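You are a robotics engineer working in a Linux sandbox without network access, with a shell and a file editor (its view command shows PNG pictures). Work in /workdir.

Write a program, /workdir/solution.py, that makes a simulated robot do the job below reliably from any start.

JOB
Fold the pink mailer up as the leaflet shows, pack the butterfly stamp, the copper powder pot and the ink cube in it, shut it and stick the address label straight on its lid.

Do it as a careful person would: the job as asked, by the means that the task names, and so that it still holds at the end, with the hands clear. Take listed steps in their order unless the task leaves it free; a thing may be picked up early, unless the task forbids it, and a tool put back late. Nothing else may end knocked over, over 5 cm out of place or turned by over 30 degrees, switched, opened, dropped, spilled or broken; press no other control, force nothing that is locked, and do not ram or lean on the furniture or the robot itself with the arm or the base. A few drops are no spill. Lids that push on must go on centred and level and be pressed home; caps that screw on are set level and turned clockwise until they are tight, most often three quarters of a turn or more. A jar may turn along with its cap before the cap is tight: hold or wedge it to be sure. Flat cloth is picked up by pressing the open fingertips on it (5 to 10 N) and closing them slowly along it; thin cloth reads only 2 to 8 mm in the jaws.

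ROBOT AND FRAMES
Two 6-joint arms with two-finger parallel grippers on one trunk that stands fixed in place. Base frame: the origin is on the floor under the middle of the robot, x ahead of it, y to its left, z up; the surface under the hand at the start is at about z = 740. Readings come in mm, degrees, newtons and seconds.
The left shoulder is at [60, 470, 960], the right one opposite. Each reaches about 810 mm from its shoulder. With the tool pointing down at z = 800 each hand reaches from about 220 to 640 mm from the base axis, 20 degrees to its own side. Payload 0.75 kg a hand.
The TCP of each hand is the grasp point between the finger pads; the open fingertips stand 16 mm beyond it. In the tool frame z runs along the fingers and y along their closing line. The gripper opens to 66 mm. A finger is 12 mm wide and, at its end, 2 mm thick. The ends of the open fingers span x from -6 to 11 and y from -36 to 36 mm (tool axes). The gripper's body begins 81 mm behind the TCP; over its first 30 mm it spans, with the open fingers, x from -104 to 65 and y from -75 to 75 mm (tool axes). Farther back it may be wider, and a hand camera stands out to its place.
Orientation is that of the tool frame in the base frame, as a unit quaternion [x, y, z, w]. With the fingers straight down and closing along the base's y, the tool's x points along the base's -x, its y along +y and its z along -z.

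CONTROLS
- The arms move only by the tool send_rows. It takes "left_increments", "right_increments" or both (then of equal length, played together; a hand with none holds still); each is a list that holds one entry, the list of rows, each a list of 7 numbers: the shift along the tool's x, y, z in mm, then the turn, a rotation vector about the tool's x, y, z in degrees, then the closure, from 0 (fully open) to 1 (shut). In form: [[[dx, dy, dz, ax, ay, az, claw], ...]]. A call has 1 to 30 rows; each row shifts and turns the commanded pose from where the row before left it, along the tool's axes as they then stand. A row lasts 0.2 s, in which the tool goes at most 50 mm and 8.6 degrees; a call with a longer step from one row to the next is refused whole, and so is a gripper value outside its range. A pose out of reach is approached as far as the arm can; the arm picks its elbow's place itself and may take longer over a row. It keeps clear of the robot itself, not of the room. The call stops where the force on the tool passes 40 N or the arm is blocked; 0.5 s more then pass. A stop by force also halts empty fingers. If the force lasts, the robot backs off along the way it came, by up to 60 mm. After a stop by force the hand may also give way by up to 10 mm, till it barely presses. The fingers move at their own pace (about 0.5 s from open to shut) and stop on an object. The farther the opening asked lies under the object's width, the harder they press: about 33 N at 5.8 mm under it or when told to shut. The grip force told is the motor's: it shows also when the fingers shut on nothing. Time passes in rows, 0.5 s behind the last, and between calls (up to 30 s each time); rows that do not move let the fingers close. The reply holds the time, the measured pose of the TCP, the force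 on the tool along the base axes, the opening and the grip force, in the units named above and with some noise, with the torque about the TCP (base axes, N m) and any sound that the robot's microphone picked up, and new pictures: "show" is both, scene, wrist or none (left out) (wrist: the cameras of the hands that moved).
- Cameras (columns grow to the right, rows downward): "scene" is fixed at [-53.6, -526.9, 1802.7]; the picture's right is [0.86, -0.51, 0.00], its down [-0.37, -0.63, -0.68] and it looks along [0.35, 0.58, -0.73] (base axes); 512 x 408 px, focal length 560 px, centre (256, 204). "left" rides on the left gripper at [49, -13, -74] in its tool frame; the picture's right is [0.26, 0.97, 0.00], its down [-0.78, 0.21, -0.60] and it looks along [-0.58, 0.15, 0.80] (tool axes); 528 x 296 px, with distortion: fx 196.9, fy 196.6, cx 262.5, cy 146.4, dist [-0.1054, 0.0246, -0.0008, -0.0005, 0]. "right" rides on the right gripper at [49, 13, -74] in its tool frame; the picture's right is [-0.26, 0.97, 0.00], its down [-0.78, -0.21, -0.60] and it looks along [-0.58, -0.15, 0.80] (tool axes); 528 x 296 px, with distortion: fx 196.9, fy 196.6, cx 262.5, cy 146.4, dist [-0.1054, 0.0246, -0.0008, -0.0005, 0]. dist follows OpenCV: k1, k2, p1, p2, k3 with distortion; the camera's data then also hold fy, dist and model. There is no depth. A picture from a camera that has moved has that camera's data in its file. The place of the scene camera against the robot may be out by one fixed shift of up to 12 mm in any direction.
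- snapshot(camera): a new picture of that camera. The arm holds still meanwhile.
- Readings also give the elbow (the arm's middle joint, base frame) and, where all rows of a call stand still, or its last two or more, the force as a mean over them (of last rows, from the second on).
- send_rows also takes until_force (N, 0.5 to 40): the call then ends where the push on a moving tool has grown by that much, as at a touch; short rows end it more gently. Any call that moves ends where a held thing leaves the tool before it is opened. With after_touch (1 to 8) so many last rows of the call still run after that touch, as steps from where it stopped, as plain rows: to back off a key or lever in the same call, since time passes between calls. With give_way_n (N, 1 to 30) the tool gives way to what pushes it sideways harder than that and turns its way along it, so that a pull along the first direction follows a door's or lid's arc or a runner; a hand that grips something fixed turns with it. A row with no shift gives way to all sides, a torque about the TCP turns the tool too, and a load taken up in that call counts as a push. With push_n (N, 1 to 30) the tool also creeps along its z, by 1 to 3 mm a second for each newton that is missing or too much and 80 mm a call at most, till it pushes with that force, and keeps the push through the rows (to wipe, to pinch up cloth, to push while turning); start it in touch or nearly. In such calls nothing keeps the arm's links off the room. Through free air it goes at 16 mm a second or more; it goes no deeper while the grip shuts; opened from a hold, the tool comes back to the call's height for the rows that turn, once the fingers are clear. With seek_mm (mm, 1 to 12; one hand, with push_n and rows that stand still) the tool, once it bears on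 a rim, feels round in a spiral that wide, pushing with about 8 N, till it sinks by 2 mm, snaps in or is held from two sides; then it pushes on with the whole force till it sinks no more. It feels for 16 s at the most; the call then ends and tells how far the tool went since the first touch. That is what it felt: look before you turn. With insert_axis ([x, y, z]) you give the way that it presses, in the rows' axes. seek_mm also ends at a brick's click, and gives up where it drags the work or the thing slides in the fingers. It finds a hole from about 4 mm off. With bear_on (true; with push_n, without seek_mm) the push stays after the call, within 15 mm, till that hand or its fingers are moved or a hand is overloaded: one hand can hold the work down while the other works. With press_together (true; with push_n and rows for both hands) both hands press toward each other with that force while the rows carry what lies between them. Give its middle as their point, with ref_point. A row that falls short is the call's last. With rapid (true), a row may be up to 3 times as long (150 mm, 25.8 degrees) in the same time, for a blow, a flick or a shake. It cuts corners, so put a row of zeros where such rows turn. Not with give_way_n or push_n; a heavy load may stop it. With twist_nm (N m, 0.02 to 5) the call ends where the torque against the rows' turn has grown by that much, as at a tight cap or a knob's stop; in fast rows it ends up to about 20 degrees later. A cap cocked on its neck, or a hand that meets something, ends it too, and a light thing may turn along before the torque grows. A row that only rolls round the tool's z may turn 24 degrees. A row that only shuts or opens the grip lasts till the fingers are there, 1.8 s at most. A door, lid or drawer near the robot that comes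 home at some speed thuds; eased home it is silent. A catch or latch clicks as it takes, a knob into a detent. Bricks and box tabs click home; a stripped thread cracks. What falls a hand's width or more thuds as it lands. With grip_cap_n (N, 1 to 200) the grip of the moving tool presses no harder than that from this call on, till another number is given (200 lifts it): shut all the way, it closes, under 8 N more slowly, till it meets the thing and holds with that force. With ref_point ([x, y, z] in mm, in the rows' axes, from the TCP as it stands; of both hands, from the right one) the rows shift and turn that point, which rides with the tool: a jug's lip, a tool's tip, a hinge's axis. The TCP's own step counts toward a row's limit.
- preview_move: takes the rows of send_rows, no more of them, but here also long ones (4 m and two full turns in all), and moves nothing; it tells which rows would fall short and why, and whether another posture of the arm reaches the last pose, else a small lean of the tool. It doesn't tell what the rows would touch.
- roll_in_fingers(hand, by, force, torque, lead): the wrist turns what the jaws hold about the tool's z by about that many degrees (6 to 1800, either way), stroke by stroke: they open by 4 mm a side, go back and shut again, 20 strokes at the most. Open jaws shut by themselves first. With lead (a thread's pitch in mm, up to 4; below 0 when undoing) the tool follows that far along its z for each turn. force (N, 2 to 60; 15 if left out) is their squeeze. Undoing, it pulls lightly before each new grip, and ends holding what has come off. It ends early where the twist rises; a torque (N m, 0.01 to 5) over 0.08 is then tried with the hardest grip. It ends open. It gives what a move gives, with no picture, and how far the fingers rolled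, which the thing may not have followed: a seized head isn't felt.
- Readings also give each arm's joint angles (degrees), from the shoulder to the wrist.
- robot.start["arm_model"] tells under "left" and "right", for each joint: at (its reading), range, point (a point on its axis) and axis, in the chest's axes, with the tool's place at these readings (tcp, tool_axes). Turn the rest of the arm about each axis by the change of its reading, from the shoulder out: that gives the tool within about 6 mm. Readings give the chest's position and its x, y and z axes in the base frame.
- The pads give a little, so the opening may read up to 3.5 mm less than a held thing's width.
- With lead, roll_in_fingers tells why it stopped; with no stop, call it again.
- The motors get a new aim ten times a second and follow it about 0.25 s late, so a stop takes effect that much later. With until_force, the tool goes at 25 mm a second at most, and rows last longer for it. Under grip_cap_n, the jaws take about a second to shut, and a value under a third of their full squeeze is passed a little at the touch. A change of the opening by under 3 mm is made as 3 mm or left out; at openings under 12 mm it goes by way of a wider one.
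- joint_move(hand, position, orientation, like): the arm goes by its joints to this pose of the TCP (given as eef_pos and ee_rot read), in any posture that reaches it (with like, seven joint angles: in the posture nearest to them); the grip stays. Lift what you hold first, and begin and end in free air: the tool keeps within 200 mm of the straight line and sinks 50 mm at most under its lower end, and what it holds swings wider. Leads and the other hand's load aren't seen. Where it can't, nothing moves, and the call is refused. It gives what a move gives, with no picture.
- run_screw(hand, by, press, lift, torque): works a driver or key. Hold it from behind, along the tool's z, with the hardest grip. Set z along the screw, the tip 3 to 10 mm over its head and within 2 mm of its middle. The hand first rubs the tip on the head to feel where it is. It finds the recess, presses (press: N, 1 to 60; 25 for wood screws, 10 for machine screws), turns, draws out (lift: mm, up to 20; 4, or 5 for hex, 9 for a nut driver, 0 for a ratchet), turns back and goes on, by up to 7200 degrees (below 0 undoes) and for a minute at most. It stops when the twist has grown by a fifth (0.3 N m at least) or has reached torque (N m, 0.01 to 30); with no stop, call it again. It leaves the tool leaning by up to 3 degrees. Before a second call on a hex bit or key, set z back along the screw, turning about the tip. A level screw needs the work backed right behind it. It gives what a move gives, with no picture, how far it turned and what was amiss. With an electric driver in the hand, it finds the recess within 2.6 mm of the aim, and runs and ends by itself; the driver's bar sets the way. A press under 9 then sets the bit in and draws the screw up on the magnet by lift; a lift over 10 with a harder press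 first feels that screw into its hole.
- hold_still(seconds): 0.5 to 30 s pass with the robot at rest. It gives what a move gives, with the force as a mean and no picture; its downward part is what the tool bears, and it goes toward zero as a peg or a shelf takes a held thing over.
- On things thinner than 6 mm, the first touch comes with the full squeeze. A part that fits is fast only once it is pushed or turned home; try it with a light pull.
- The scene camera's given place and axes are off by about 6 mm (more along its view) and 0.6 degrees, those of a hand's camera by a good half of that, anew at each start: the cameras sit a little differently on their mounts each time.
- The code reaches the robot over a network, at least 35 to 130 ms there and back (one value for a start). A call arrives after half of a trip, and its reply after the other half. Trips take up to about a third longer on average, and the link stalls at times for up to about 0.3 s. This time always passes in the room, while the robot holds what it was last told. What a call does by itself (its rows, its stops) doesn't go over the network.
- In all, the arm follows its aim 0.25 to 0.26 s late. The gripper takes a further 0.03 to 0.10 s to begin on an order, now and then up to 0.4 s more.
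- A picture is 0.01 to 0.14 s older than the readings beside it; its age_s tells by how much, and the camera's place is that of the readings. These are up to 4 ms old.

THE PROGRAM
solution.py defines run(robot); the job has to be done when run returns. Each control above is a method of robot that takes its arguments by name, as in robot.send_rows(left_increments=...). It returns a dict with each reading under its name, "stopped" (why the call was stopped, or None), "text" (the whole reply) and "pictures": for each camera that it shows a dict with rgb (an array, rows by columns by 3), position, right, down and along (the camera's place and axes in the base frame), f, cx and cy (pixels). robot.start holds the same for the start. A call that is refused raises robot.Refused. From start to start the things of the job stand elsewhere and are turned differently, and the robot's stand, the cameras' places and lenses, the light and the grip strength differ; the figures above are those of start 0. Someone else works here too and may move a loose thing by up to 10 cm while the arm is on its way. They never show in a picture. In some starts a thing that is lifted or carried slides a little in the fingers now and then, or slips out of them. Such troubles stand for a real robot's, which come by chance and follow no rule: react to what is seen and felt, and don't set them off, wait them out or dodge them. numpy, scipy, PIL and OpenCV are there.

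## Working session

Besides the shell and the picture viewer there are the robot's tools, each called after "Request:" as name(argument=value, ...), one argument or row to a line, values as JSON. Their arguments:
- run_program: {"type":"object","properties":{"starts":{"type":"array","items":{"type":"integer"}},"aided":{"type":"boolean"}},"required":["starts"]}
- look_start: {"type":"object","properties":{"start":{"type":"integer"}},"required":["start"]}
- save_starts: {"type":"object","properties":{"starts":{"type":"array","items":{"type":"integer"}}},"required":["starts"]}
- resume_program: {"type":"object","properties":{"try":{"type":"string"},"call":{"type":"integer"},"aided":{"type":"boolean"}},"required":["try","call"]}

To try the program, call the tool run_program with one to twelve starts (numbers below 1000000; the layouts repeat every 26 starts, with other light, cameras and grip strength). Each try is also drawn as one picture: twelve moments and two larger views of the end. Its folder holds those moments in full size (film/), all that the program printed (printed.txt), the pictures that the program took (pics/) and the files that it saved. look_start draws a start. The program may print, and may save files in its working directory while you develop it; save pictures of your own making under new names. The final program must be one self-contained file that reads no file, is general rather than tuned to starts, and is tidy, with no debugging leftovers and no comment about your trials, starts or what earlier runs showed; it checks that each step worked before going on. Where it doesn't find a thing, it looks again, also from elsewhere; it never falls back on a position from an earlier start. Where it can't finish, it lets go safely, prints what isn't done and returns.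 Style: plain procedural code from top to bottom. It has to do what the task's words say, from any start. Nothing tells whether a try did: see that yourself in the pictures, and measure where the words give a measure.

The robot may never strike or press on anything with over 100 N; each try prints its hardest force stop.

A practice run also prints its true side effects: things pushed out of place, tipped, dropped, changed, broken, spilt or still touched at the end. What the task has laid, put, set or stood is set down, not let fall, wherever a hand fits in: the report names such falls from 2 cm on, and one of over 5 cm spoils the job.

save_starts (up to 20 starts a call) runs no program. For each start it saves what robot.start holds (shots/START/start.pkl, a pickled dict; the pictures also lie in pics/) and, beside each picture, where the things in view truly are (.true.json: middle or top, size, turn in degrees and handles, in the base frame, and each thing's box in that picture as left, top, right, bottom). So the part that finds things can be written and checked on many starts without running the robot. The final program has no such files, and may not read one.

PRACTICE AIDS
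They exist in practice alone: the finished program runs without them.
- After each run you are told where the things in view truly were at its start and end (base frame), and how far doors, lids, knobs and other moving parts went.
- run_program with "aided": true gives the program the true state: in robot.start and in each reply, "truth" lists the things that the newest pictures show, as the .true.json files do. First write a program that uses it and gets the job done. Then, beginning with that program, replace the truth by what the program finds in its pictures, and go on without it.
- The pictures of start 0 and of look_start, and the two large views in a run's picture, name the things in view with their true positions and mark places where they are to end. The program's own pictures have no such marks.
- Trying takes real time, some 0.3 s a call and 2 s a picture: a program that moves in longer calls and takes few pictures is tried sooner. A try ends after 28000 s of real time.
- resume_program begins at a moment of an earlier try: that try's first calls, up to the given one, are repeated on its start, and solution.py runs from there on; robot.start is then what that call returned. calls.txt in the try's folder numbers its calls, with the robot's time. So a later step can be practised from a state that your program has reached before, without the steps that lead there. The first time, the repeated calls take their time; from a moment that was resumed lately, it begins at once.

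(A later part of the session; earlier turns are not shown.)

View /workdir/tmp/labels.png

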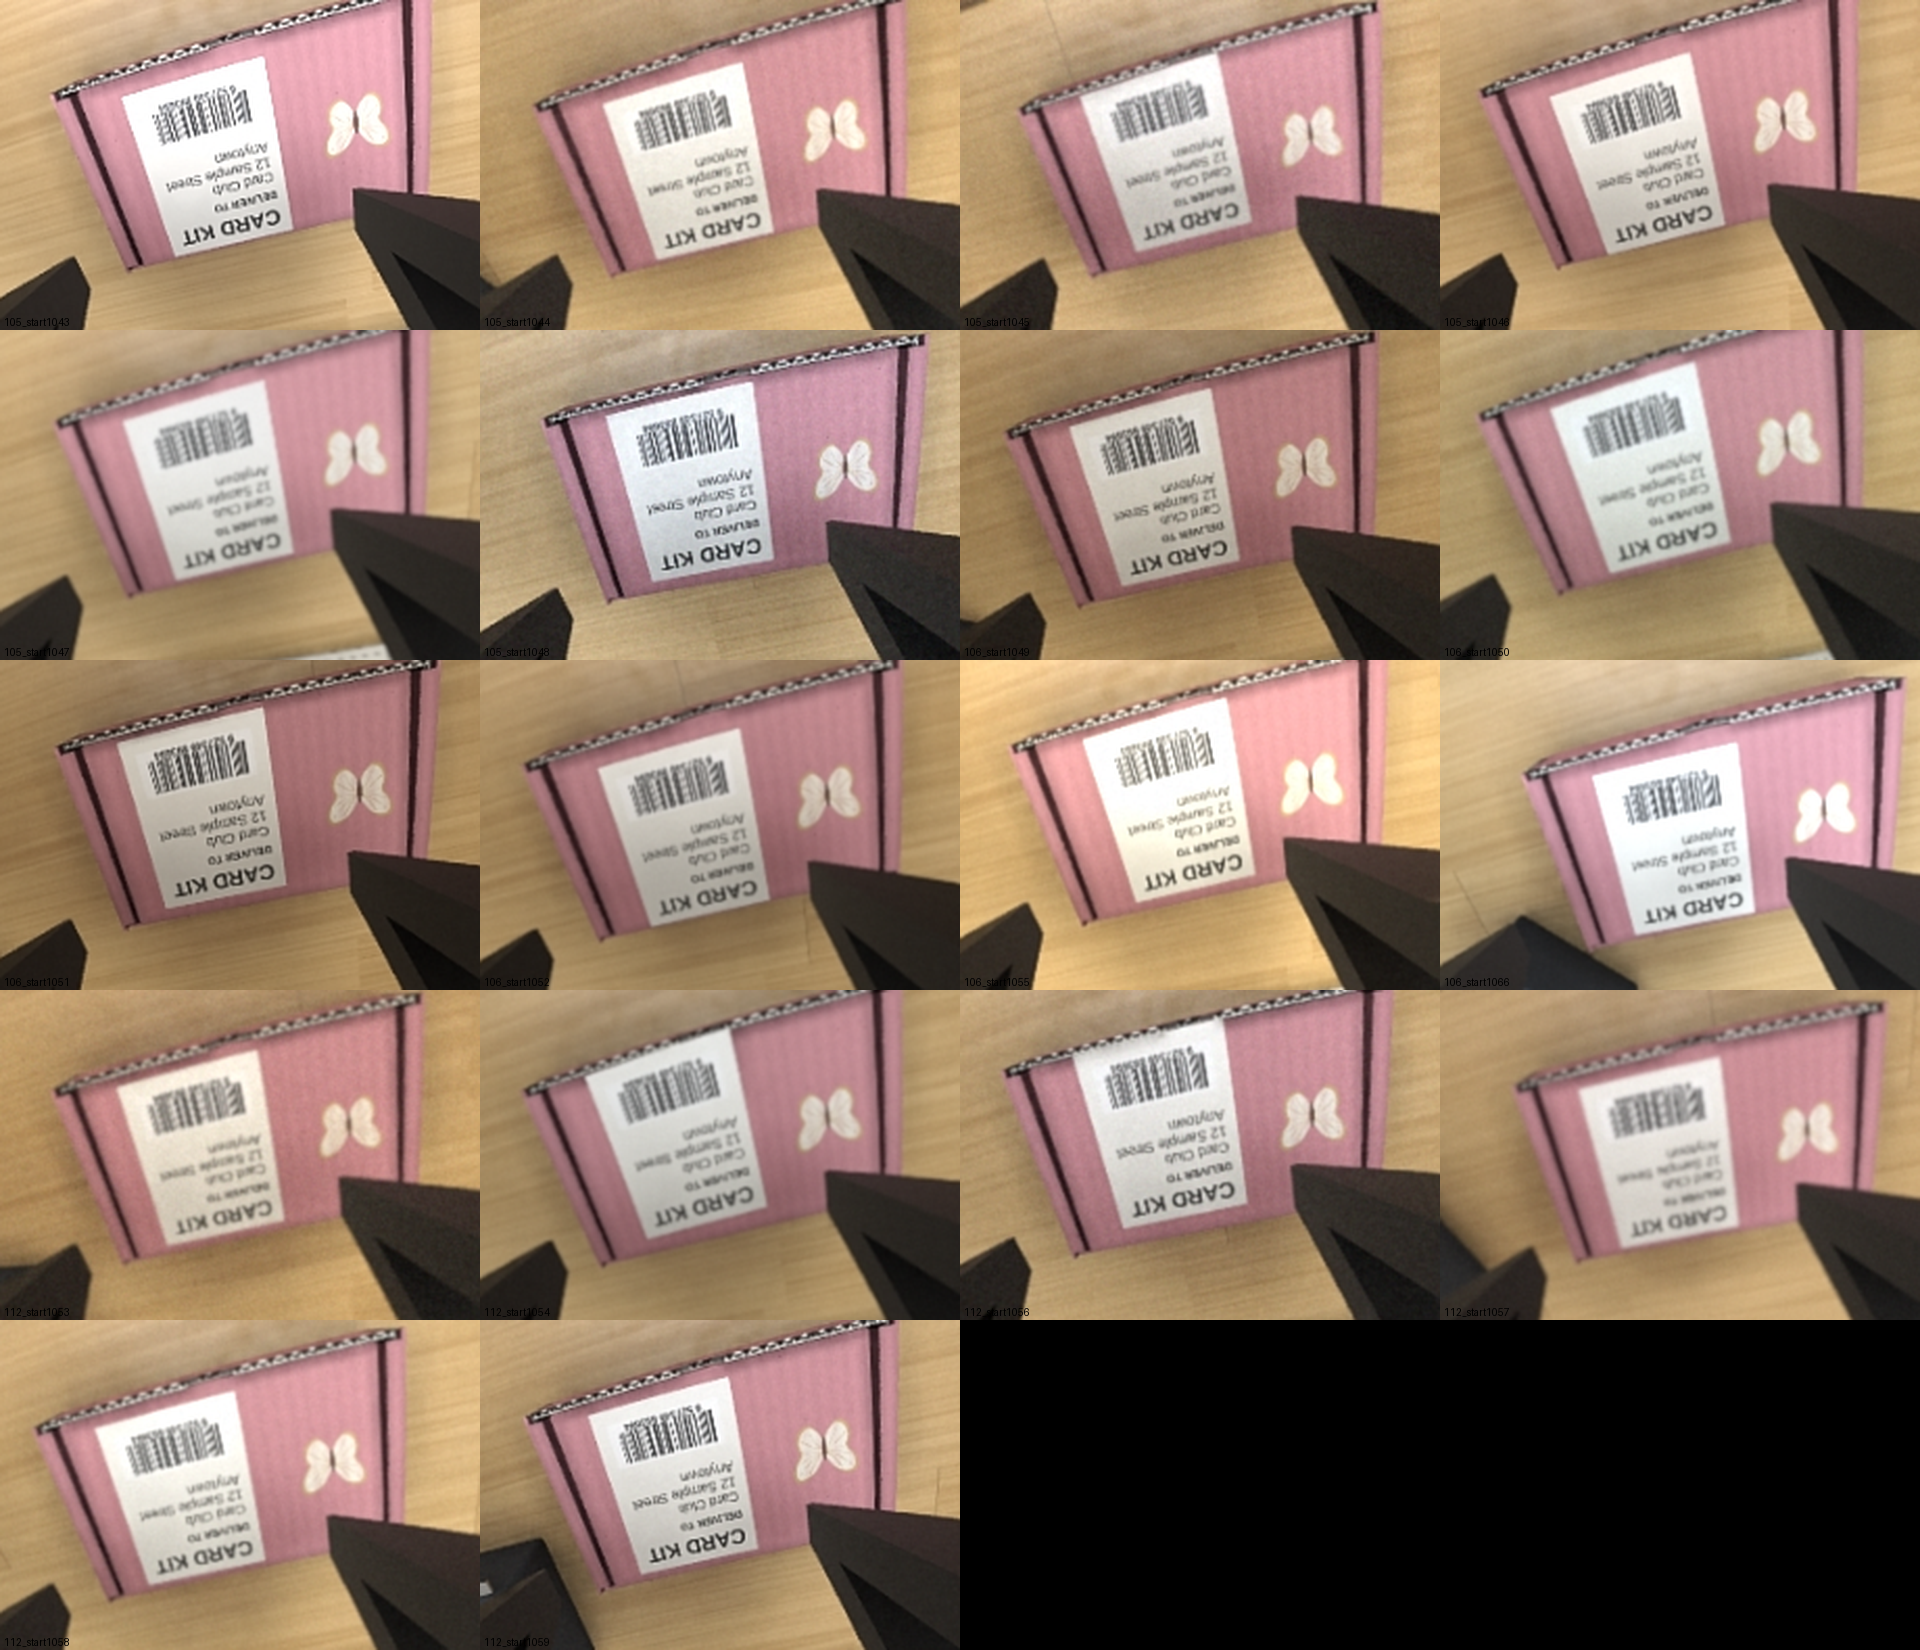

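View /workdir/runs/112_start1056/film.png

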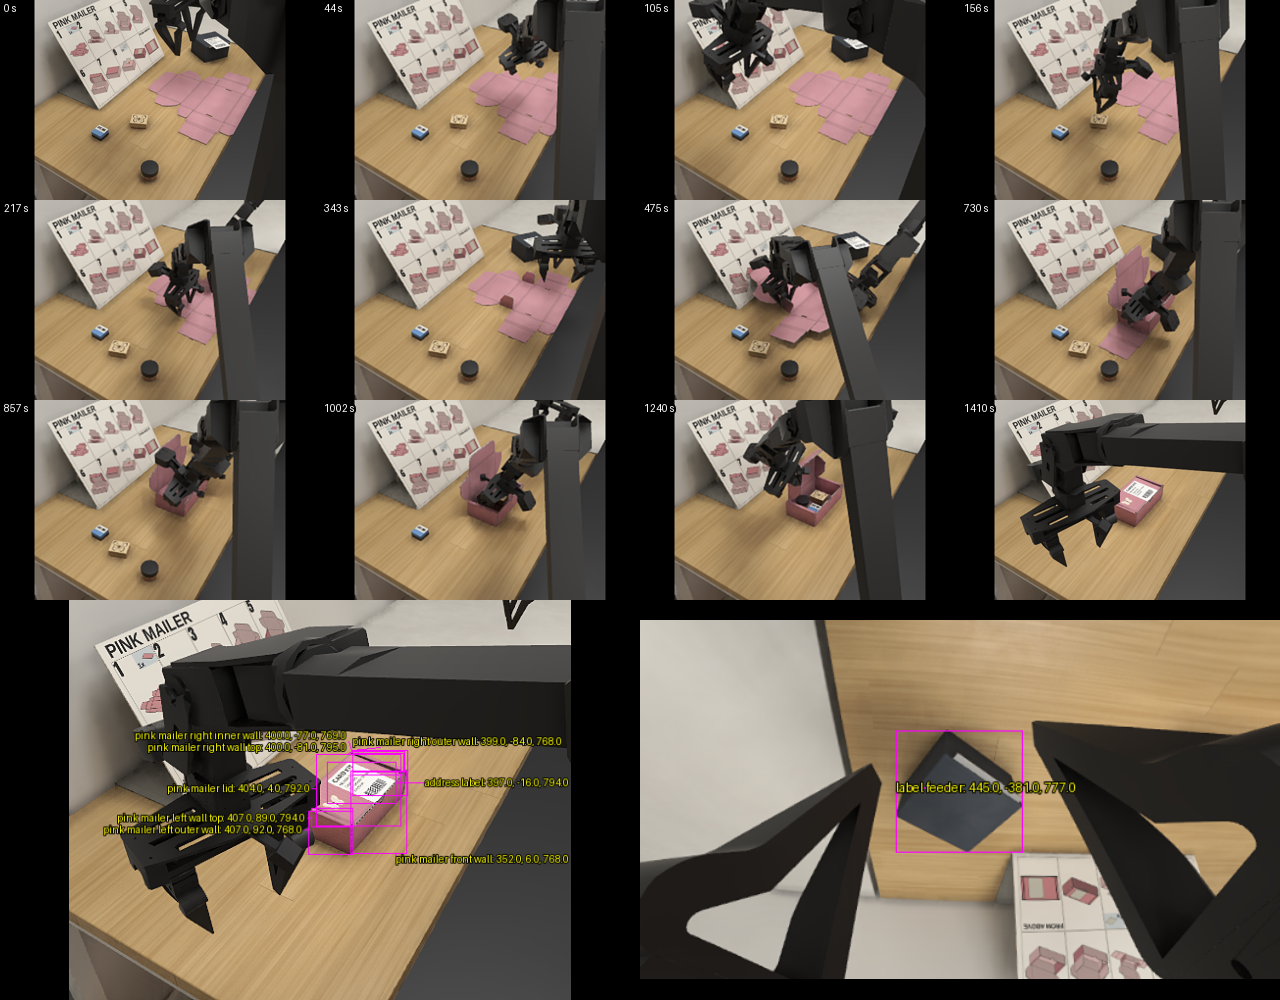

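```bash
cd /workdir && cat src/b_vision.py
```

```text
# ---------------------------------------------------------------- the shape of the mailer

def edge_points(outline, step):
    """Points about `step` apart along an open run of corners, and the outline's normal at each."""
    points, normals = [], []
    for a, b in zip(outline, outline[1:]):
        length = np.linalg.norm(b - a)
        n = max(1, int(length / step))
        points += [a + (b - a) * (i + 0.5) / n for i in range(n)]
        normals += [[(a - b)[1] / length, (b - a)[0] / length]] * n
    return np.array(points), np.array(normals)


def blank_outline():
    """The corners (u, v) of the flat blank, from the middle of the tuck flap round and back to it."""
    lid = [(0, 252.7), (54, 252.7), (62.2, 249.6), (68, 244.6), (71.6, 238.2), (73.1, 231), (73.2, 205.9),
           (78.2, 205.9), (78.2, 198.9), (121.8, 183.7), (121.8, 150.1), (113.9, 136.4), (105.7, 124.9),
           (97.5, 116.4), (88, 109.7), (79, 106.7), (79, 105.3)]
    side = [(86, 105.3), (86, 103.3), (108.5, 101.5), (133.2, 87.2), (133.2, 58.6), (129.6, 54.4), (130, 53.2),
            (142.9, 53.2), (142.9, 49.5), (200.3, 46.2), (200.3, 9.2), (203.1, 7.2)]
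    notch = [(11, -105.3), (9.5, -99.6), (5.5, -95.6), (0, -94.1)]
    half = lid + side + [(u, -v) for u, v in side[::-1]] + notch
    return np.array(half + [(-u, v) for u, v in half[-2::-1]], float)


def make_panels():
    """Each panel: its parent, a point on its crease, the direction it lies in, and its outline on the flat blank."""
    def both(half):
        return half + [(-u, v) for u, v in half[::-1]]

    front = [(84.8, -51.5), (86, -105.3), (11, -105.3), (9.5, -99.6), (5.5, -95.6), (1, -94.1)]
    tuck = [(73.2, 204.7), (73.1, 231), (71.6, 238.2), (68, 244.6), (62.2, 249.6), (54, 252.7)]
    ear = [(84.8, 53.4), (129.6, 54.4), (133.2, 58.6), (133.2, 87.2), (108.5, 101.5), (84.8, 103.3)]
    outer = [(88.2, -53.2), (142.2, -53.2), (142.2, 53.2), (88.2, 53.2)]
    top = [(141.25, -49.5), (148.1, -49.2), (148.1, 49.2), (141.25, 49.5)]
    inner = [(148.1, -49.2), (200.3, -46.2), (200.3, -9.2), (203.1, -7.2), (203.1, 7.2), (200.3, 9.2), (200.3, 46.2),
             (148.1, 49.2)]
    wing = [(76.8, 106.3), (88, 109.7), (97.5, 116.4), (105.7, 124.9), (113.9, 136.4), (121.8, 150.1), (121.8, 183.7),
            (76.8, 199.4)]
    panels = {'base': (None, (0, 51.5), (0, -1), both([(88.2, -51.5), (88.2, 51.5)])),
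              'front': ('base', (0, -51.5), (0, -1), both(front)),
              'back': ('base', (0, 51.5), (0, 1), both([(84.8, 51.5), (86, 105.0)])),
              'lid': ('back', (0, 104.6), (0, 1), both([(78.6, 104.6), (78.2, 205.4)])),
              'tuck': ('lid', (0, 204.7), (0, 1), both(tuck))}
    for h, s in SIDE.items():
        for name, parent, crease, outline in (('front ear', 'front', 84.8, [(u, -v) for u, v in ear]),
                                              ('back ear', 'back', 84.8, ear),
                                              ('outer', 'base', 88.2, outer),
                                              ('top', h + ' outer', 141.25, top),
                                              ('inner', h + ' top', 148.1, inner),
                                              ('wing', 'lid', 76.8, wing)):
            panels[h + ' ' + name] = (parent, (s * crease, 0), (s, 0), [(s * u, v) for u, v in outline])
    return panels


def panel_edge(outline):
    """Points (u, v, 0) all round a panel."""
    return np.pad(edge_points(np.array(outline + outline[:1], float), 3)[0], ((0, 0), (0, 1)))


def panel_masks(outline):
    """A panel on the flat blank, one pixel a millimetre with u = v = 0 at (210, 110), softened for each coarseness."""
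    fine = np.zeros((370 * 8, 420 * 8), np.uint8)
    cv2.fillPoly(fine, [np.int32(np.round((np.array(outline) + [210.5, 110.5]) * 8 - 0.5))], 255)
    mask = cv2.resize(fine, (420, 370), interpolation=cv2.INTER_AREA).astype(np.float32) / 255
    return {k: cv2.GaussianBlur(mask, (0, 0), 0.8 * k) for k in (1, 2, 4)}


RIM, RIM_NORMAL = edge_points(blank_outline(), 0.5)
RIM_TREE = cKDTree(RIM)
PANELS = make_panels()
PANEL_EDGE = {name: panel_edge(panel[3]) for name, panel in PANELS.items()}
PANEL_MASKS = {name: panel_masks(panel[3]) for name, panel in PANELS.items()}
INDEX = {name: 3 + i for i, name in enumerate(PANELS)}  # the mailer's parameters: x, y, yaw and its creases' angles


def panel_frames(fold, place):
    """For each panel the turn and shift that take its flat (u, v, 0) to the base frame."""
    frames = {None: (Rz(place[2]), np.array([place[0], place[1], TABLE + CARD / 2]))}
    for name, (parent, crease, out, _) in PANELS.items():
        R, t = frames[parent]
        Q = rotv(np.radians(fold.get(name, 0.0)) * np.array([out[1], -out[0], 0]))
        c = np.array([crease[0], crease[1], 0])
        frames[name] = R @ Q, t + R @ (c - Q @ c)
    del frames[None]
    return frames


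def card_points(fold, place):
    """Points along the edges of all panels, in the base frame."""
    return np.vstack([PANEL_EDGE[name][::6] @ R.T + t for name, (R, t) in panel_frames(fold, place).items()])


# ---------------------------------------------------------------- cameras and colours

def view(h):
    """A new, white-balanced picture of a hand's camera, with the arm's joint angles and the camera's seat."""
    pic = dict(S['robot'].snapshot(camera=h)['pictures'][h])
    c, C = np.array(pic['position'], float), square(np.array([pic['right'], pic['down'], pic['along']]).T)
    p, R = S[h]['read']
    pic.update(hand=h, q=S[h]['q'].copy(), seat=(R.T @ (c - p), R.T @ C),
               rgb=np.uint8(np.minimum(np.array(pic['rgb']) * S[h]['gain'] + 0.5, 255)))
    return pic


def camera(pic, zero=None, mount=None):
    """Place and axes of a picture's camera, corrected by the joints' zeros and the error of its mount."""
    arm = S[pic['hand']]
    zero = arm['zero'] if zero is None else zero
    mount = arm['mount'] if mount is None else mount
    p, R = fk(arm, pic['q'] + zero)[:2]
    return p + R @ (pic['seat'][0] + mount[:3]), R @ rotv(mount[3:]) @ pic['seat'][1]


def project(pic, P):
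    """The pixels of points given in the camera's frame."""
    k1, k2, p1, p2, _ = pic['dist']
    z = np.maximum(P[..., 2], 1e-3)
    x, y = P[..., 0] / z, P[..., 1] / z
    r2 = np.minimum(x * x + y * y, 6)
    k = 1 + k1 * r2 + k2 * r2 * r2
    x, y = x * k + 2 * p1 * x * y + p2 * (r2 + 2 * x * x), y * k + p1 * (r2 + 2 * y * y) + 2 * p2 * x * y
    return np.stack([pic['f'] * x + pic['cx'], pic['fy'] * y + pic['cy']], -1)


def rays(pic, uv):
    """The rays of pixels in the camera's frame."""
    k1, k2, p1, p2, _ = pic['dist']
    uv = np.asarray(uv, float).reshape(-1, 2)
    x = xd = (uv[:, 0] - pic['cx']) / pic['f']
    y = yd = (uv[:, 1] - pic['cy']) / pic['fy']
    for _ in range(20):
        r2 = x * x + y * y
        k = 1 + k1 * r2 + k2 * r2 * r2
        x, y = (xd - 2 * p1 * x * y - p2 * (r2 + 2 * x * x)) / k, (yd - p1 * (r2 + 2 * y * y) - 2 * p2 * x * y) / k
    return np.stack([x, y, np.ones_like(x)], -1)


def blurred(image, sigma):
    return cv2.GaussianBlur(image.astype(np.float32), (0, 0), sigma)


def shrunk(image, k):
    return cv2.resize(image, None, fx=1 / k, fy=1 / k, interpolation=cv2.INTER_AREA)


def without_specks(mask):
    return cv2.morphologyEx(mask.astype(np.uint8), cv2.MORPH_OPEN, np.ones((3, 3)))


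def lit(rgb, share):
    """Where a picture has more than a share of the brightness of its light parts."""
    brightness = blurred(rgb.max(-1), 0.7)
    return brightness > share * np.percentile(brightness, 85)


def colours(rgb):
    """How pink and how red each pixel is, whatever its brightness."""
    L = np.log(blurred(rgb, 0.7) + 6)
    return L[..., 2] + 0.6 * L[..., 0] - 1.6 * L[..., 1], L[..., 0] - L[..., 1]


def dark_mask(rgb):
    """Where a picture shows the robot or something else that is dark and colourless."""
    return without_specks(~lit(rgb, 0.42) & (colours(rgb)[1] < 0.25) | ~lit(rgb, 0.25))


def card_colour(rgb):
    """The pinkness of the card in a picture that shows much of the flat blank."""
    pinkness = colours(rgb)[0][lit(rgb, 0.42)]
    return np.median(pinkness[pinkness > np.percentile(pinkness, 97) - 0.15])


def white_balance(rgb):
    """The gains that give the card its hue in a picture that shows much of the flat blank."""
    colour = np.median(rgb[lit(rgb, 0.42) & (np.abs(colours(rgb)[0] - card_colour(rgb)) < 0.07)], axis=0)
    return CARD_HUE * colour[1] / colour


def card_share(rgb, level):
    """How much of each pixel is pink card; along its edges by the mix of the colours on either side."""
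    mix = blurred(rgb.astype(np.float32) @ np.float32([0.45, -1.45, 1]), 0.6)
    pinkness, redness = colours(rgb)
    pink = without_specks((pinkness > level - 0.14) & (redness > 0.1) & lit(rgb, 0.25))
    core, near = cv2.erode(pink, np.ones((3, 3))), cv2.dilate(pink, np.ones((7, 7)))
    rest = 1 - np.maximum(near, cv2.dilate(dark_mask(rgb), np.ones((5, 5))))
    high, low = [blurred(mix * w, 4) / (blurred(w, 4) + 1e-6) for w in (core, rest)]
    share = np.clip((mix - low) / np.maximum(high - low, 4), 0, 1) * near
    return np.maximum(share, cv2.erode(pink, np.ones((5, 5))))


# ---------------------------------------------------------------- finding the mailer

def read_card(pic):
    """A picture at coarseness 1, 2 and 4, with each pixel's ray, weight and weighted share of card."""
    card = card_share(pic['rgb'], S[pic['hand']]['pink'])
    weight = 1 - cv2.dilate(dark_mask(pic['rgb']), np.ones((5, 5))).astype(np.float32)
    rows, columns = card.shape
    D = rays(pic, np.mgrid[:columns, :rows].T + 0.5).reshape(rows, columns, 3).astype(np.float32)
    return {k: dict(pic, k=k, pose=camera(pic), rays=shrunk(D, k), weight=shrunk(weight, k),
                    card=shrunk(card * weight, k)) for k in (1, 2, 4)}


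def draw_mailer(pic, frames):
    """The share of card that each pixel would show."""
    c, C = pic['pose']
    card = np.zeros_like(pic['card'])
    for name, (R, t) in frames.items():
        uv = project(pic, (PANEL_EDGE[name][::4] @ R.T + t - c) @ C) / pic['k']
        (x0, y0), (x1, y1) = np.maximum([uv.min(0) - 4, uv.max(0) + 5], 0).astype(int)
        box, eye = np.s_[y0:y1, x0:x1], (R.T @ (c - t)).astype(np.float32)
        if card[box].size and abs(eye[2]) > CARD:
            D = cv2.transform(pic['rays'][box], R.T @ C)
            depth = -eye[2] / (D[..., 2] + 1e-9)
            u, v = eye[0] + 210 + depth * D[..., 0], eye[1] + 110 + depth * D[..., 1]
            card[box] += (depth > 0) * cv2.remap(PANEL_MASKS[name][pic['k']], u, v, cv2.INTER_LINEAR)
    return np.minimum(card, 1)


def unlike(views, x, k, blur=0.8):
    """Pixel by pixel, how the mailer with place and angles x differs from the pictures."""
    frames = panel_frames(dict(zip(PANELS, x[3:])), x[:3])
    differences = [draw_mailer(v[k], frames) * v[k]['weight'] - v[k]['card'] for v in views]
    return k * np.concatenate([blurred(d, blur).ravel() for d in differences])


def confirmed(views, x):
    """The share of the mailer's outline that the pictures fill with card."""
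    frames = panel_frames(dict(zip(PANELS, x[3:])), x[:3])
    drawn = [draw_mailer(v[2], frames) for v in views]
    filled, visible = [sum(np.sum(d * v[2][part]) for d, v in zip(drawn, views)) for part in ('card', 'weight')]
    return filled / (visible + 30)


def believed(creases=()):
    """The mailer's place and angles as last known, and how far each may be out."""
    return (np.r_[S['place'], [S['fold'][name] for name in PANELS]],
            np.r_[15, 15, 6, [15 if name in creases else 2 for name in PANELS]])


def cost(r, x, prior):
    """The pixels' differences r, weighed against how far x lies from what is expected."""
    return r @ r + TRUST * np.log1p(((x - prior[0]) / prior[1]) ** 2).sum()


def scan(views, x, prior, i, grid):
    """The best of x and of its variants that have the values of a grid from index i on."""
    options = [x] + [np.r_[x[:i], values, x[i + np.size(values):]] for values in grid]
    return min(options, key=lambda y: cost(unlike(views, y, 4), y, prior))


def refine(views, x, prior, free, k, rounds, blur=0.8):
    """Damped Gauss-Newton steps on some of the parameters, each drawn toward what is expected of it."""
    r = unlike(views, x, k, blur)
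    for _ in range(rounds):
        J = np.array([unlike(views, x + k * e, k, blur) - unlike(views, x - k * e, k, blur)
                      for e in np.eye(len(x))[free]]) / (2 * k)
        pull = (TRUST / (prior[1] ** 2 + (x - prior[0]) ** 2))[free]
        step = np.zeros(len(x))
        step[free] = -np.linalg.solve(J @ J.T + np.diag(pull + 0.02), J @ r + pull * (x - prior[0])[free])
        options = [(r, x)] + [(unlike(views, x + f * step, k, blur), x + f * step) for f in (0.4, 1, 2)]
        r, better = min(options, key=lambda option: cost(*option, prior))
        x, change = better, np.abs(better - x).max()
        if change < 0.25 * k:
            break
    return x


def fit_place(views, x, prior, reach=100):
    """Try places within a reach, then turns, and refine the best."""
    x = scan(views, x, prior, 0, x[:2] + reach * np.mgrid[-1:1:9j, -1:1:9j].reshape(2, -1).T)
    x = scan(views, x, prior, 2, x[2] + np.arange(-40, 41, 8))
    return refine(views, x, prior, [0, 1, 2], 4, 8, 1.5)


def fit_creases(views, x, prior, creases):
    """Try each crease at all angles; the three of a side go together."""
    for name in creases:
        grid = np.arange(0, 31, 5) if name == 'base' else np.arange(-40, 131, 8)
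        if name.endswith('outer'):
            grid = [(a, min(0.7 * b, 90), max(0.3 * b, b - 90)) for a in range(0, 91, 10) for b in range(0, 181, 20)]
        if not name.endswith(('top', 'inner')):
            x = scan(views, x, prior, INDEX[name], grid)
    return x


def fit_mailer(views, creases):
    """The parameters of the mailer that explain the pictures best; the creases named may have moved far."""
    prior = believed(creases)
    refolded = fit_creases(views, prior[0], prior, creases)
    guesses = [prior[0], refolded] if np.any(refolded != prior[0]) else [prior[0]]
    options = [fit_creases(views, fit_place(views, x, prior), prior, creases) for x in guesses]
    x = min(options, key=lambda y: cost(unlike(views, y, 4), y, prior))
    free = [0, 1, 2] + [INDEX[name] for name in PANELS if name in creases or name not in S['latched'] + ['base']]
    for k, rounds in ((4, 4), (2, 3), (1, 2)):
        x = refine(views, x, prior, free, k, rounds)
    return x


def locate(hands):
    """Measure the mailer's place and the creases that are being worked on with the cameras of some hands."""
    views = [read_card(view(h)) for h in hands]
    creases = S['creases']
    if S['fold']['back'] > 20 and not (S['latched'] or 'base' in creases or any(S[h]['press'] for h in HANDS)):
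        creases = ['base'] + creases  # the lid's weight may rock a base up that nothing holds down
    x = fit_mailer(views, creases)
    if confirmed(views, x) < 0.6:
        return False
    S['place'] = np.r_[x[:2], wrap(x[2])]
    S['fold'].update({name: x[INDEX[name]] for name in creases})
    S['fold']['base'] = max(S['fold']['base'], 0)
    return True


def find_blank():
    """Find the flat blank anywhere in front of the robot."""
    for h in HANDS:
        S[h]['gain'] = S[h]['gain'] * white_balance(view(h)['rgb'])
    pics = [view(h) for h in HANDS]
    for pic in pics:
        S[pic['hand']]['pink'] = card_colour(pic['rgb'])
    views, prior = [read_card(pic) for pic in pics], believed()
    x = scan(views, prior[0], prior, 0, np.mgrid[240:561:40, -200:241:40, -180:180:20].reshape(3, -1).T)
    x = fit_place(views, x, prior, 40)
    if confirmed(views, x) < 0.6:
        return False
    S['place'] = np.r_[x[:2], wrap(x[2])]
    return True


# ---------------------------------------------------------------- calibrating on the flat blank

def pink_edge(rgb, level):
    """Pixels on the outline of the card."""
    big = cv2.resize(card_share(rgb, level), None, fx=4, fy=4, interpolation=cv2.INTER_LINEAR) > 0.5
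    lines = cv2.findContours(big.astype(np.uint8), cv2.RETR_EXTERNAL, cv2.CHAIN_APPROX_NONE)[0]
    uv = (np.vstack([[[0, 0]]] + [c[:, 0] for c in lines if cv2.contourArea(c) > 1000])[::8] + 0.5) / 4
    clear = cv2.erode(1 - dark_mask(rgb), np.ones((9, 9)), borderValue=0)
    return uv[clear[uv[:, 1].astype(int), uv[:, 0].astype(int)] > 0]


def fit_camera(pic, place):
    """The camera's pose from the outline of the flat blank, its information matrix, and how many pixels agree."""
    (c, C), edge = camera(pic), rays(pic, pink_edge(pic['rgb'], S[pic['hand']]['pink']))

    def on_blank(x):
        """The (u, v) of the outline's pixels, and how wide each is there, for a camera moved by x."""
        eye, D = c + x[:3], edge @ (rotv(x[3:]) @ C).T
        depth = (TABLE + CARD - eye[2]) / np.minimum(D[:, 2], -1e-2)
        P = (eye + D * depth[:, None] - [place[0], place[1], 0]) @ Rz(place[2])
        return P[:, :2], depth * np.linalg.norm(edge, axis=1) / pic['f']

    x, pull = np.zeros(6), np.diag([15.0 ** -2] * 3 + [0.08 ** -2] * 3)
    for scale in (14, 12, 10, 8, 6, 4, 3, 2, 2, 1.5, 1, 1, 1, 1):
        P, pixel = on_blank(x)
        d, j = RIM_TREE.query(P)
        r = ((P - RIM[j]) * RIM_NORMAL[j]).sum(1) / pixel
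        J = np.stack([((on_blank(x + e)[0] - P) * RIM_NORMAL[j]).sum(1) / pixel / e.max()
                      for e in np.diag([1e-2] * 3 + [1e-4] * 3)], 1)
        w = 1 / (1 + (d / pixel / scale) ** 2) ** 2 / scale ** 2 / 2
        H = J.T @ (J * w[:, None])
        x -= np.linalg.solve(H + pull, J.T @ (w * r) + pull @ x)
    return c + x[:3], rotv(x[3:]) @ C, H, int(np.sum(d / pixel < 1))


def calibrate(pics):
    """Find the joints' zeros, the cameras' mounts and the blank's place from pictures of the flat blank."""
    seen, prior = [], believed()
    for h in HANDS:
        S[h]['pink'] = np.median([card_colour(pic['rgb']) for pic in pics if pic['hand'] == h])
    for pic in pics:
        place = fit_place([read_card(pic)], prior[0], prior, 60)[:3]
        c, C, H, count = fit_camera(pic, place)
        noise = np.linalg.inv(H + 1e-6 * np.eye(6)) + np.diag([0.6 ** 2] * 3 + [0.003 ** 2] * 3)
        if count > 80:
            seen.append((pic, c - np.r_[place[:2], 0], C, place[2], np.linalg.cholesky(np.linalg.inv(noise)).T))
    if any(sum(pic['hand'] == h for pic, *_ in seen) < 4 for h in HANDS):
        return False
    of_arm = np.r_[np.radians([1, 0.6, 0.6, 2.5, 2.5, 2.5]), [4] * 3, np.radians([0.3] * 3)]
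    spread = np.r_[of_arm, of_arm, 40, 40, 8]

    def misfit(x):
        x, out = x * spread, [x]
        place = S['place'] + x[24:]
        for pic, c, C, yaw, L in seen:
            k, Y = 12 * HANDS.index(pic['hand']), Rz(place[2] - yaw)
            c1, C1 = camera(pic, x[k:k + 6], x[k + 6:k + 12])
            out.append(L @ np.r_[c1 - Y @ c - np.r_[place[:2], 0], logr(C1 @ (Y @ C).T)])
        return np.concatenate(out)

    fit = least_squares(misfit, np.zeros(27), loss='soft_l1', f_scale=2.0)
    S['chi'] = np.sqrt(2 * fit.cost / len(fit.fun)), len(seen)
    if fit.cost > 2 * len(fit.fun):
        return False
    x = fit.x * spread
    for k, h in enumerate(HANDS):
        S[h]['zero'], S[h]['mount'] = x[12 * k:12 * k + 6], x[12 * k + 6:12 * k + 12]
    S['place'] += x[24:]
    return True


# ---------------------------------------------------------------- finding the other things

def patch(x0, x1, y0, y1):
    return [(x0, y0), (x1, y0), (x1, y1), (x0, y1)]


def ring(radius):
    return [(radius * cos(a), radius * sin(a)) for a in range(0, 360, 10)]


WOOD, SHADE, INK = (160, 125, 78), (105, 62, 72), (45, 42, 38)
BUTTERFLY = [(1, 1), (7, 12.5), (12, 15.5), (17, 16.3), (20.5, 12.5), (19.5, 6.5), (15.2, 0), (16.4, -7), (15, -13.3),
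             (9.7, -16.3), (4.5, -13), (1, -4), (5, -12.3), (9.7, -14.5), (13.3, -12), (14.4, -6.7), (13.3, 0),
             (17.5, 7), (18.5, 12), (16.3, 14.4), (12, 14.3), (7.3, 11.8)]
# each thing from above: the radius that is compared, the grounds it may lie on, and its coloured shapes
LOOKS = {STAMP: (22, (WOOD, SHADE), [((190, 162, 110), patch(-25, 25, -20, 20)), ((145, 122, 84), ring(8)),
                                     (INK, patch(-1.4, 1.4, -7, 5)), (INK, BUTTERFLY),
                                     (INK, [(-x, y) for x, y in BUTTERFLY])]),
         POT: (28, (WOOD, SHADE), [((55, 55, 56), ring(22))]),
         CUBE: (26, (WOOD, SHADE), [((190, 186, 176), patch(-18, 18, -3, 18)), ((95, 93, 88), patch(-14, 14, 3, 11)),
                                    ((80, 120, 165), patch(-18, 18, -18, -3))]),
         LABEL: (58, ((60, 62, 66), (215, 145, 160)),
                 [((225, 225, 222), patch(-35, 35, -45, 45)), ((150, 150, 150), patch(-30, 28, 31, 40)),
                  ((195, 195, 193), patch(-30, 10, -7, 25)), ((125, 125, 125), patch(-24, 24, -35, -18))])}
SURE = {STAMP: 0.42, POT: 0.58, CUBE: 0.48, LABEL: 0.66}  # the likeness from which a thing counts as found


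def tones(rgb):
    """Brightness and two colour differences, on a logarithmic scale."""
    return np.log(rgb.astype(np.float32) + 15) @ np.float32([[0.2, 2, 0], [0.6, -2, -1.2], [0.2, 0, 1.2]])


def pattern(name, ground, yaw, step):
    """The tones of a thing on a ground, less their mean, with pixels `step` mm wide, and the disc that they fill."""
    radius, _, shapes = LOOKS[name]
    n = radius // step
    rgb = np.full((8 * n, 8 * n, 3), ground, np.uint8)
    for colour, outline in shapes:
        corners = np.array(outline) @ Rz(yaw)[:2, :2].T * 4 / step + 4 * n - 0.5
        cv2.fillPoly(rgb, [np.int32(np.round(corners))], colour)
    T = tones(cv2.GaussianBlur(shrunk(rgb, 4), (0, 0), 0.8))
    disc = (np.hypot(*np.mgrid[-n:n, -n:n] + 0.5) < n).astype(np.float32)
    return (T - T[disc > 0].mean(0)) * disc[..., None], disc


def from_above(pic, middle, yaw, half):
    """The level plane round a point as the picture shows it, one pixel a millimetre."""
    c, C = camera(pic)
    P = middle + np.pad(np.mgrid[-half:half, -half:half].T + 0.5, ((0, 0), (0, 0), (0, 1))) @ Rz(yaw).T
    uv = np.float32(project(pic, (P - c) @ C) - 0.5)
    return cv2.remap(pic['rgb'], uv, None, cv2.INTER_LINEAR, borderMode=cv2.BORDER_REPLICATE)


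def likeness(product, variance, T):
    """The correlation of a pattern with an image; faint contrast counts for less."""
    return product / np.sqrt((np.maximum(variance, 0) + 0.1 * np.sum(T ** 2)) * np.sum(T ** 2))


def in_sight(pic, middle, half):
    """Which points of a level grid, 2 mm fine, a picture shows from steeply above."""
    c, C = camera(pic)
    D = middle - c + np.pad(np.mgrid[-half:half + 1:2, -half:half + 1:2].T, ((0, 0), (0, 0), (0, 1)))
    uv, size = project(pic, D @ C), np.array(pic['rgb'].shape[1::-1])
    return (np.hypot(D[..., 0], D[..., 1]) < -1.4 * D[..., 2]) & (uv > 10).all(-1) & (uv < size - 10).all(-1)


def match(pic, name, middle, half):
    """How well a thing's top is matched in a picture within `half` of a point, and its middle and turn there."""
    radius, grounds, _ = LOOKS[name]
    image, shown = tones(shrunk(from_above(pic, middle, 0, half + radius), 2)), in_sight(pic, middle, half)
    disc = pattern(name, grounds[0], 0, 2)[1]
    total = sum(cv2.matchTemplate(image[..., i], disc, cv2.TM_CCORR) ** 2 for i in range(3))
    variance = cv2.matchTemplate((image ** 2).sum(-1), disc, cv2.TM_CCORR) - total / disc.sum()
    options = []
    for ground in grounds:
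        for yaw in range(0, 1 if name == POT else 360, 12):
            T = pattern(name, ground, yaw, 2)[0]
            scores = shown * likeness(cv2.matchTemplate(image, T, cv2.TM_CCORR), variance, T)
            _, value, _, corner = cv2.minMaxLoc(scores)
            options.append((value, corner, yaw, ground))
    value, corner, yaw, ground = max(options)
    T, disc = pattern(name, ground, 0, 1)

    def mismatch(x):
        seen = tones(from_above(pic, np.r_[x[:2], middle[2]], x[2], radius))[disc > 0]
        return -likeness(np.sum(seen * T[disc > 0]), np.sum((seen - seen.mean(0)) ** 2), T)

    x = np.r_[middle[:2] + 2 * np.array(corner) - half, yaw]
    fit = minimize(mismatch, x, method='Nelder-Mead',
                   options=dict(initial_simplex=x + np.eye(4, 3) * [2, 2, 6], xatol=0.1, fatol=1e-3))
    return min(-fit.fun, value + 0.2), np.r_[fit.x[:2], middle[2]], fit.x[2]


def spot(name, h, top=None):
    """Look for a thing round a point, by default where it was last seen."""
    score, *seen = match(view(h), name, S['seen'][name][0] if top is None else top, 110)
    if score > SURE[name]:
        S['seen'][name] = tuple(seen)
    return score > SURE[name]
```

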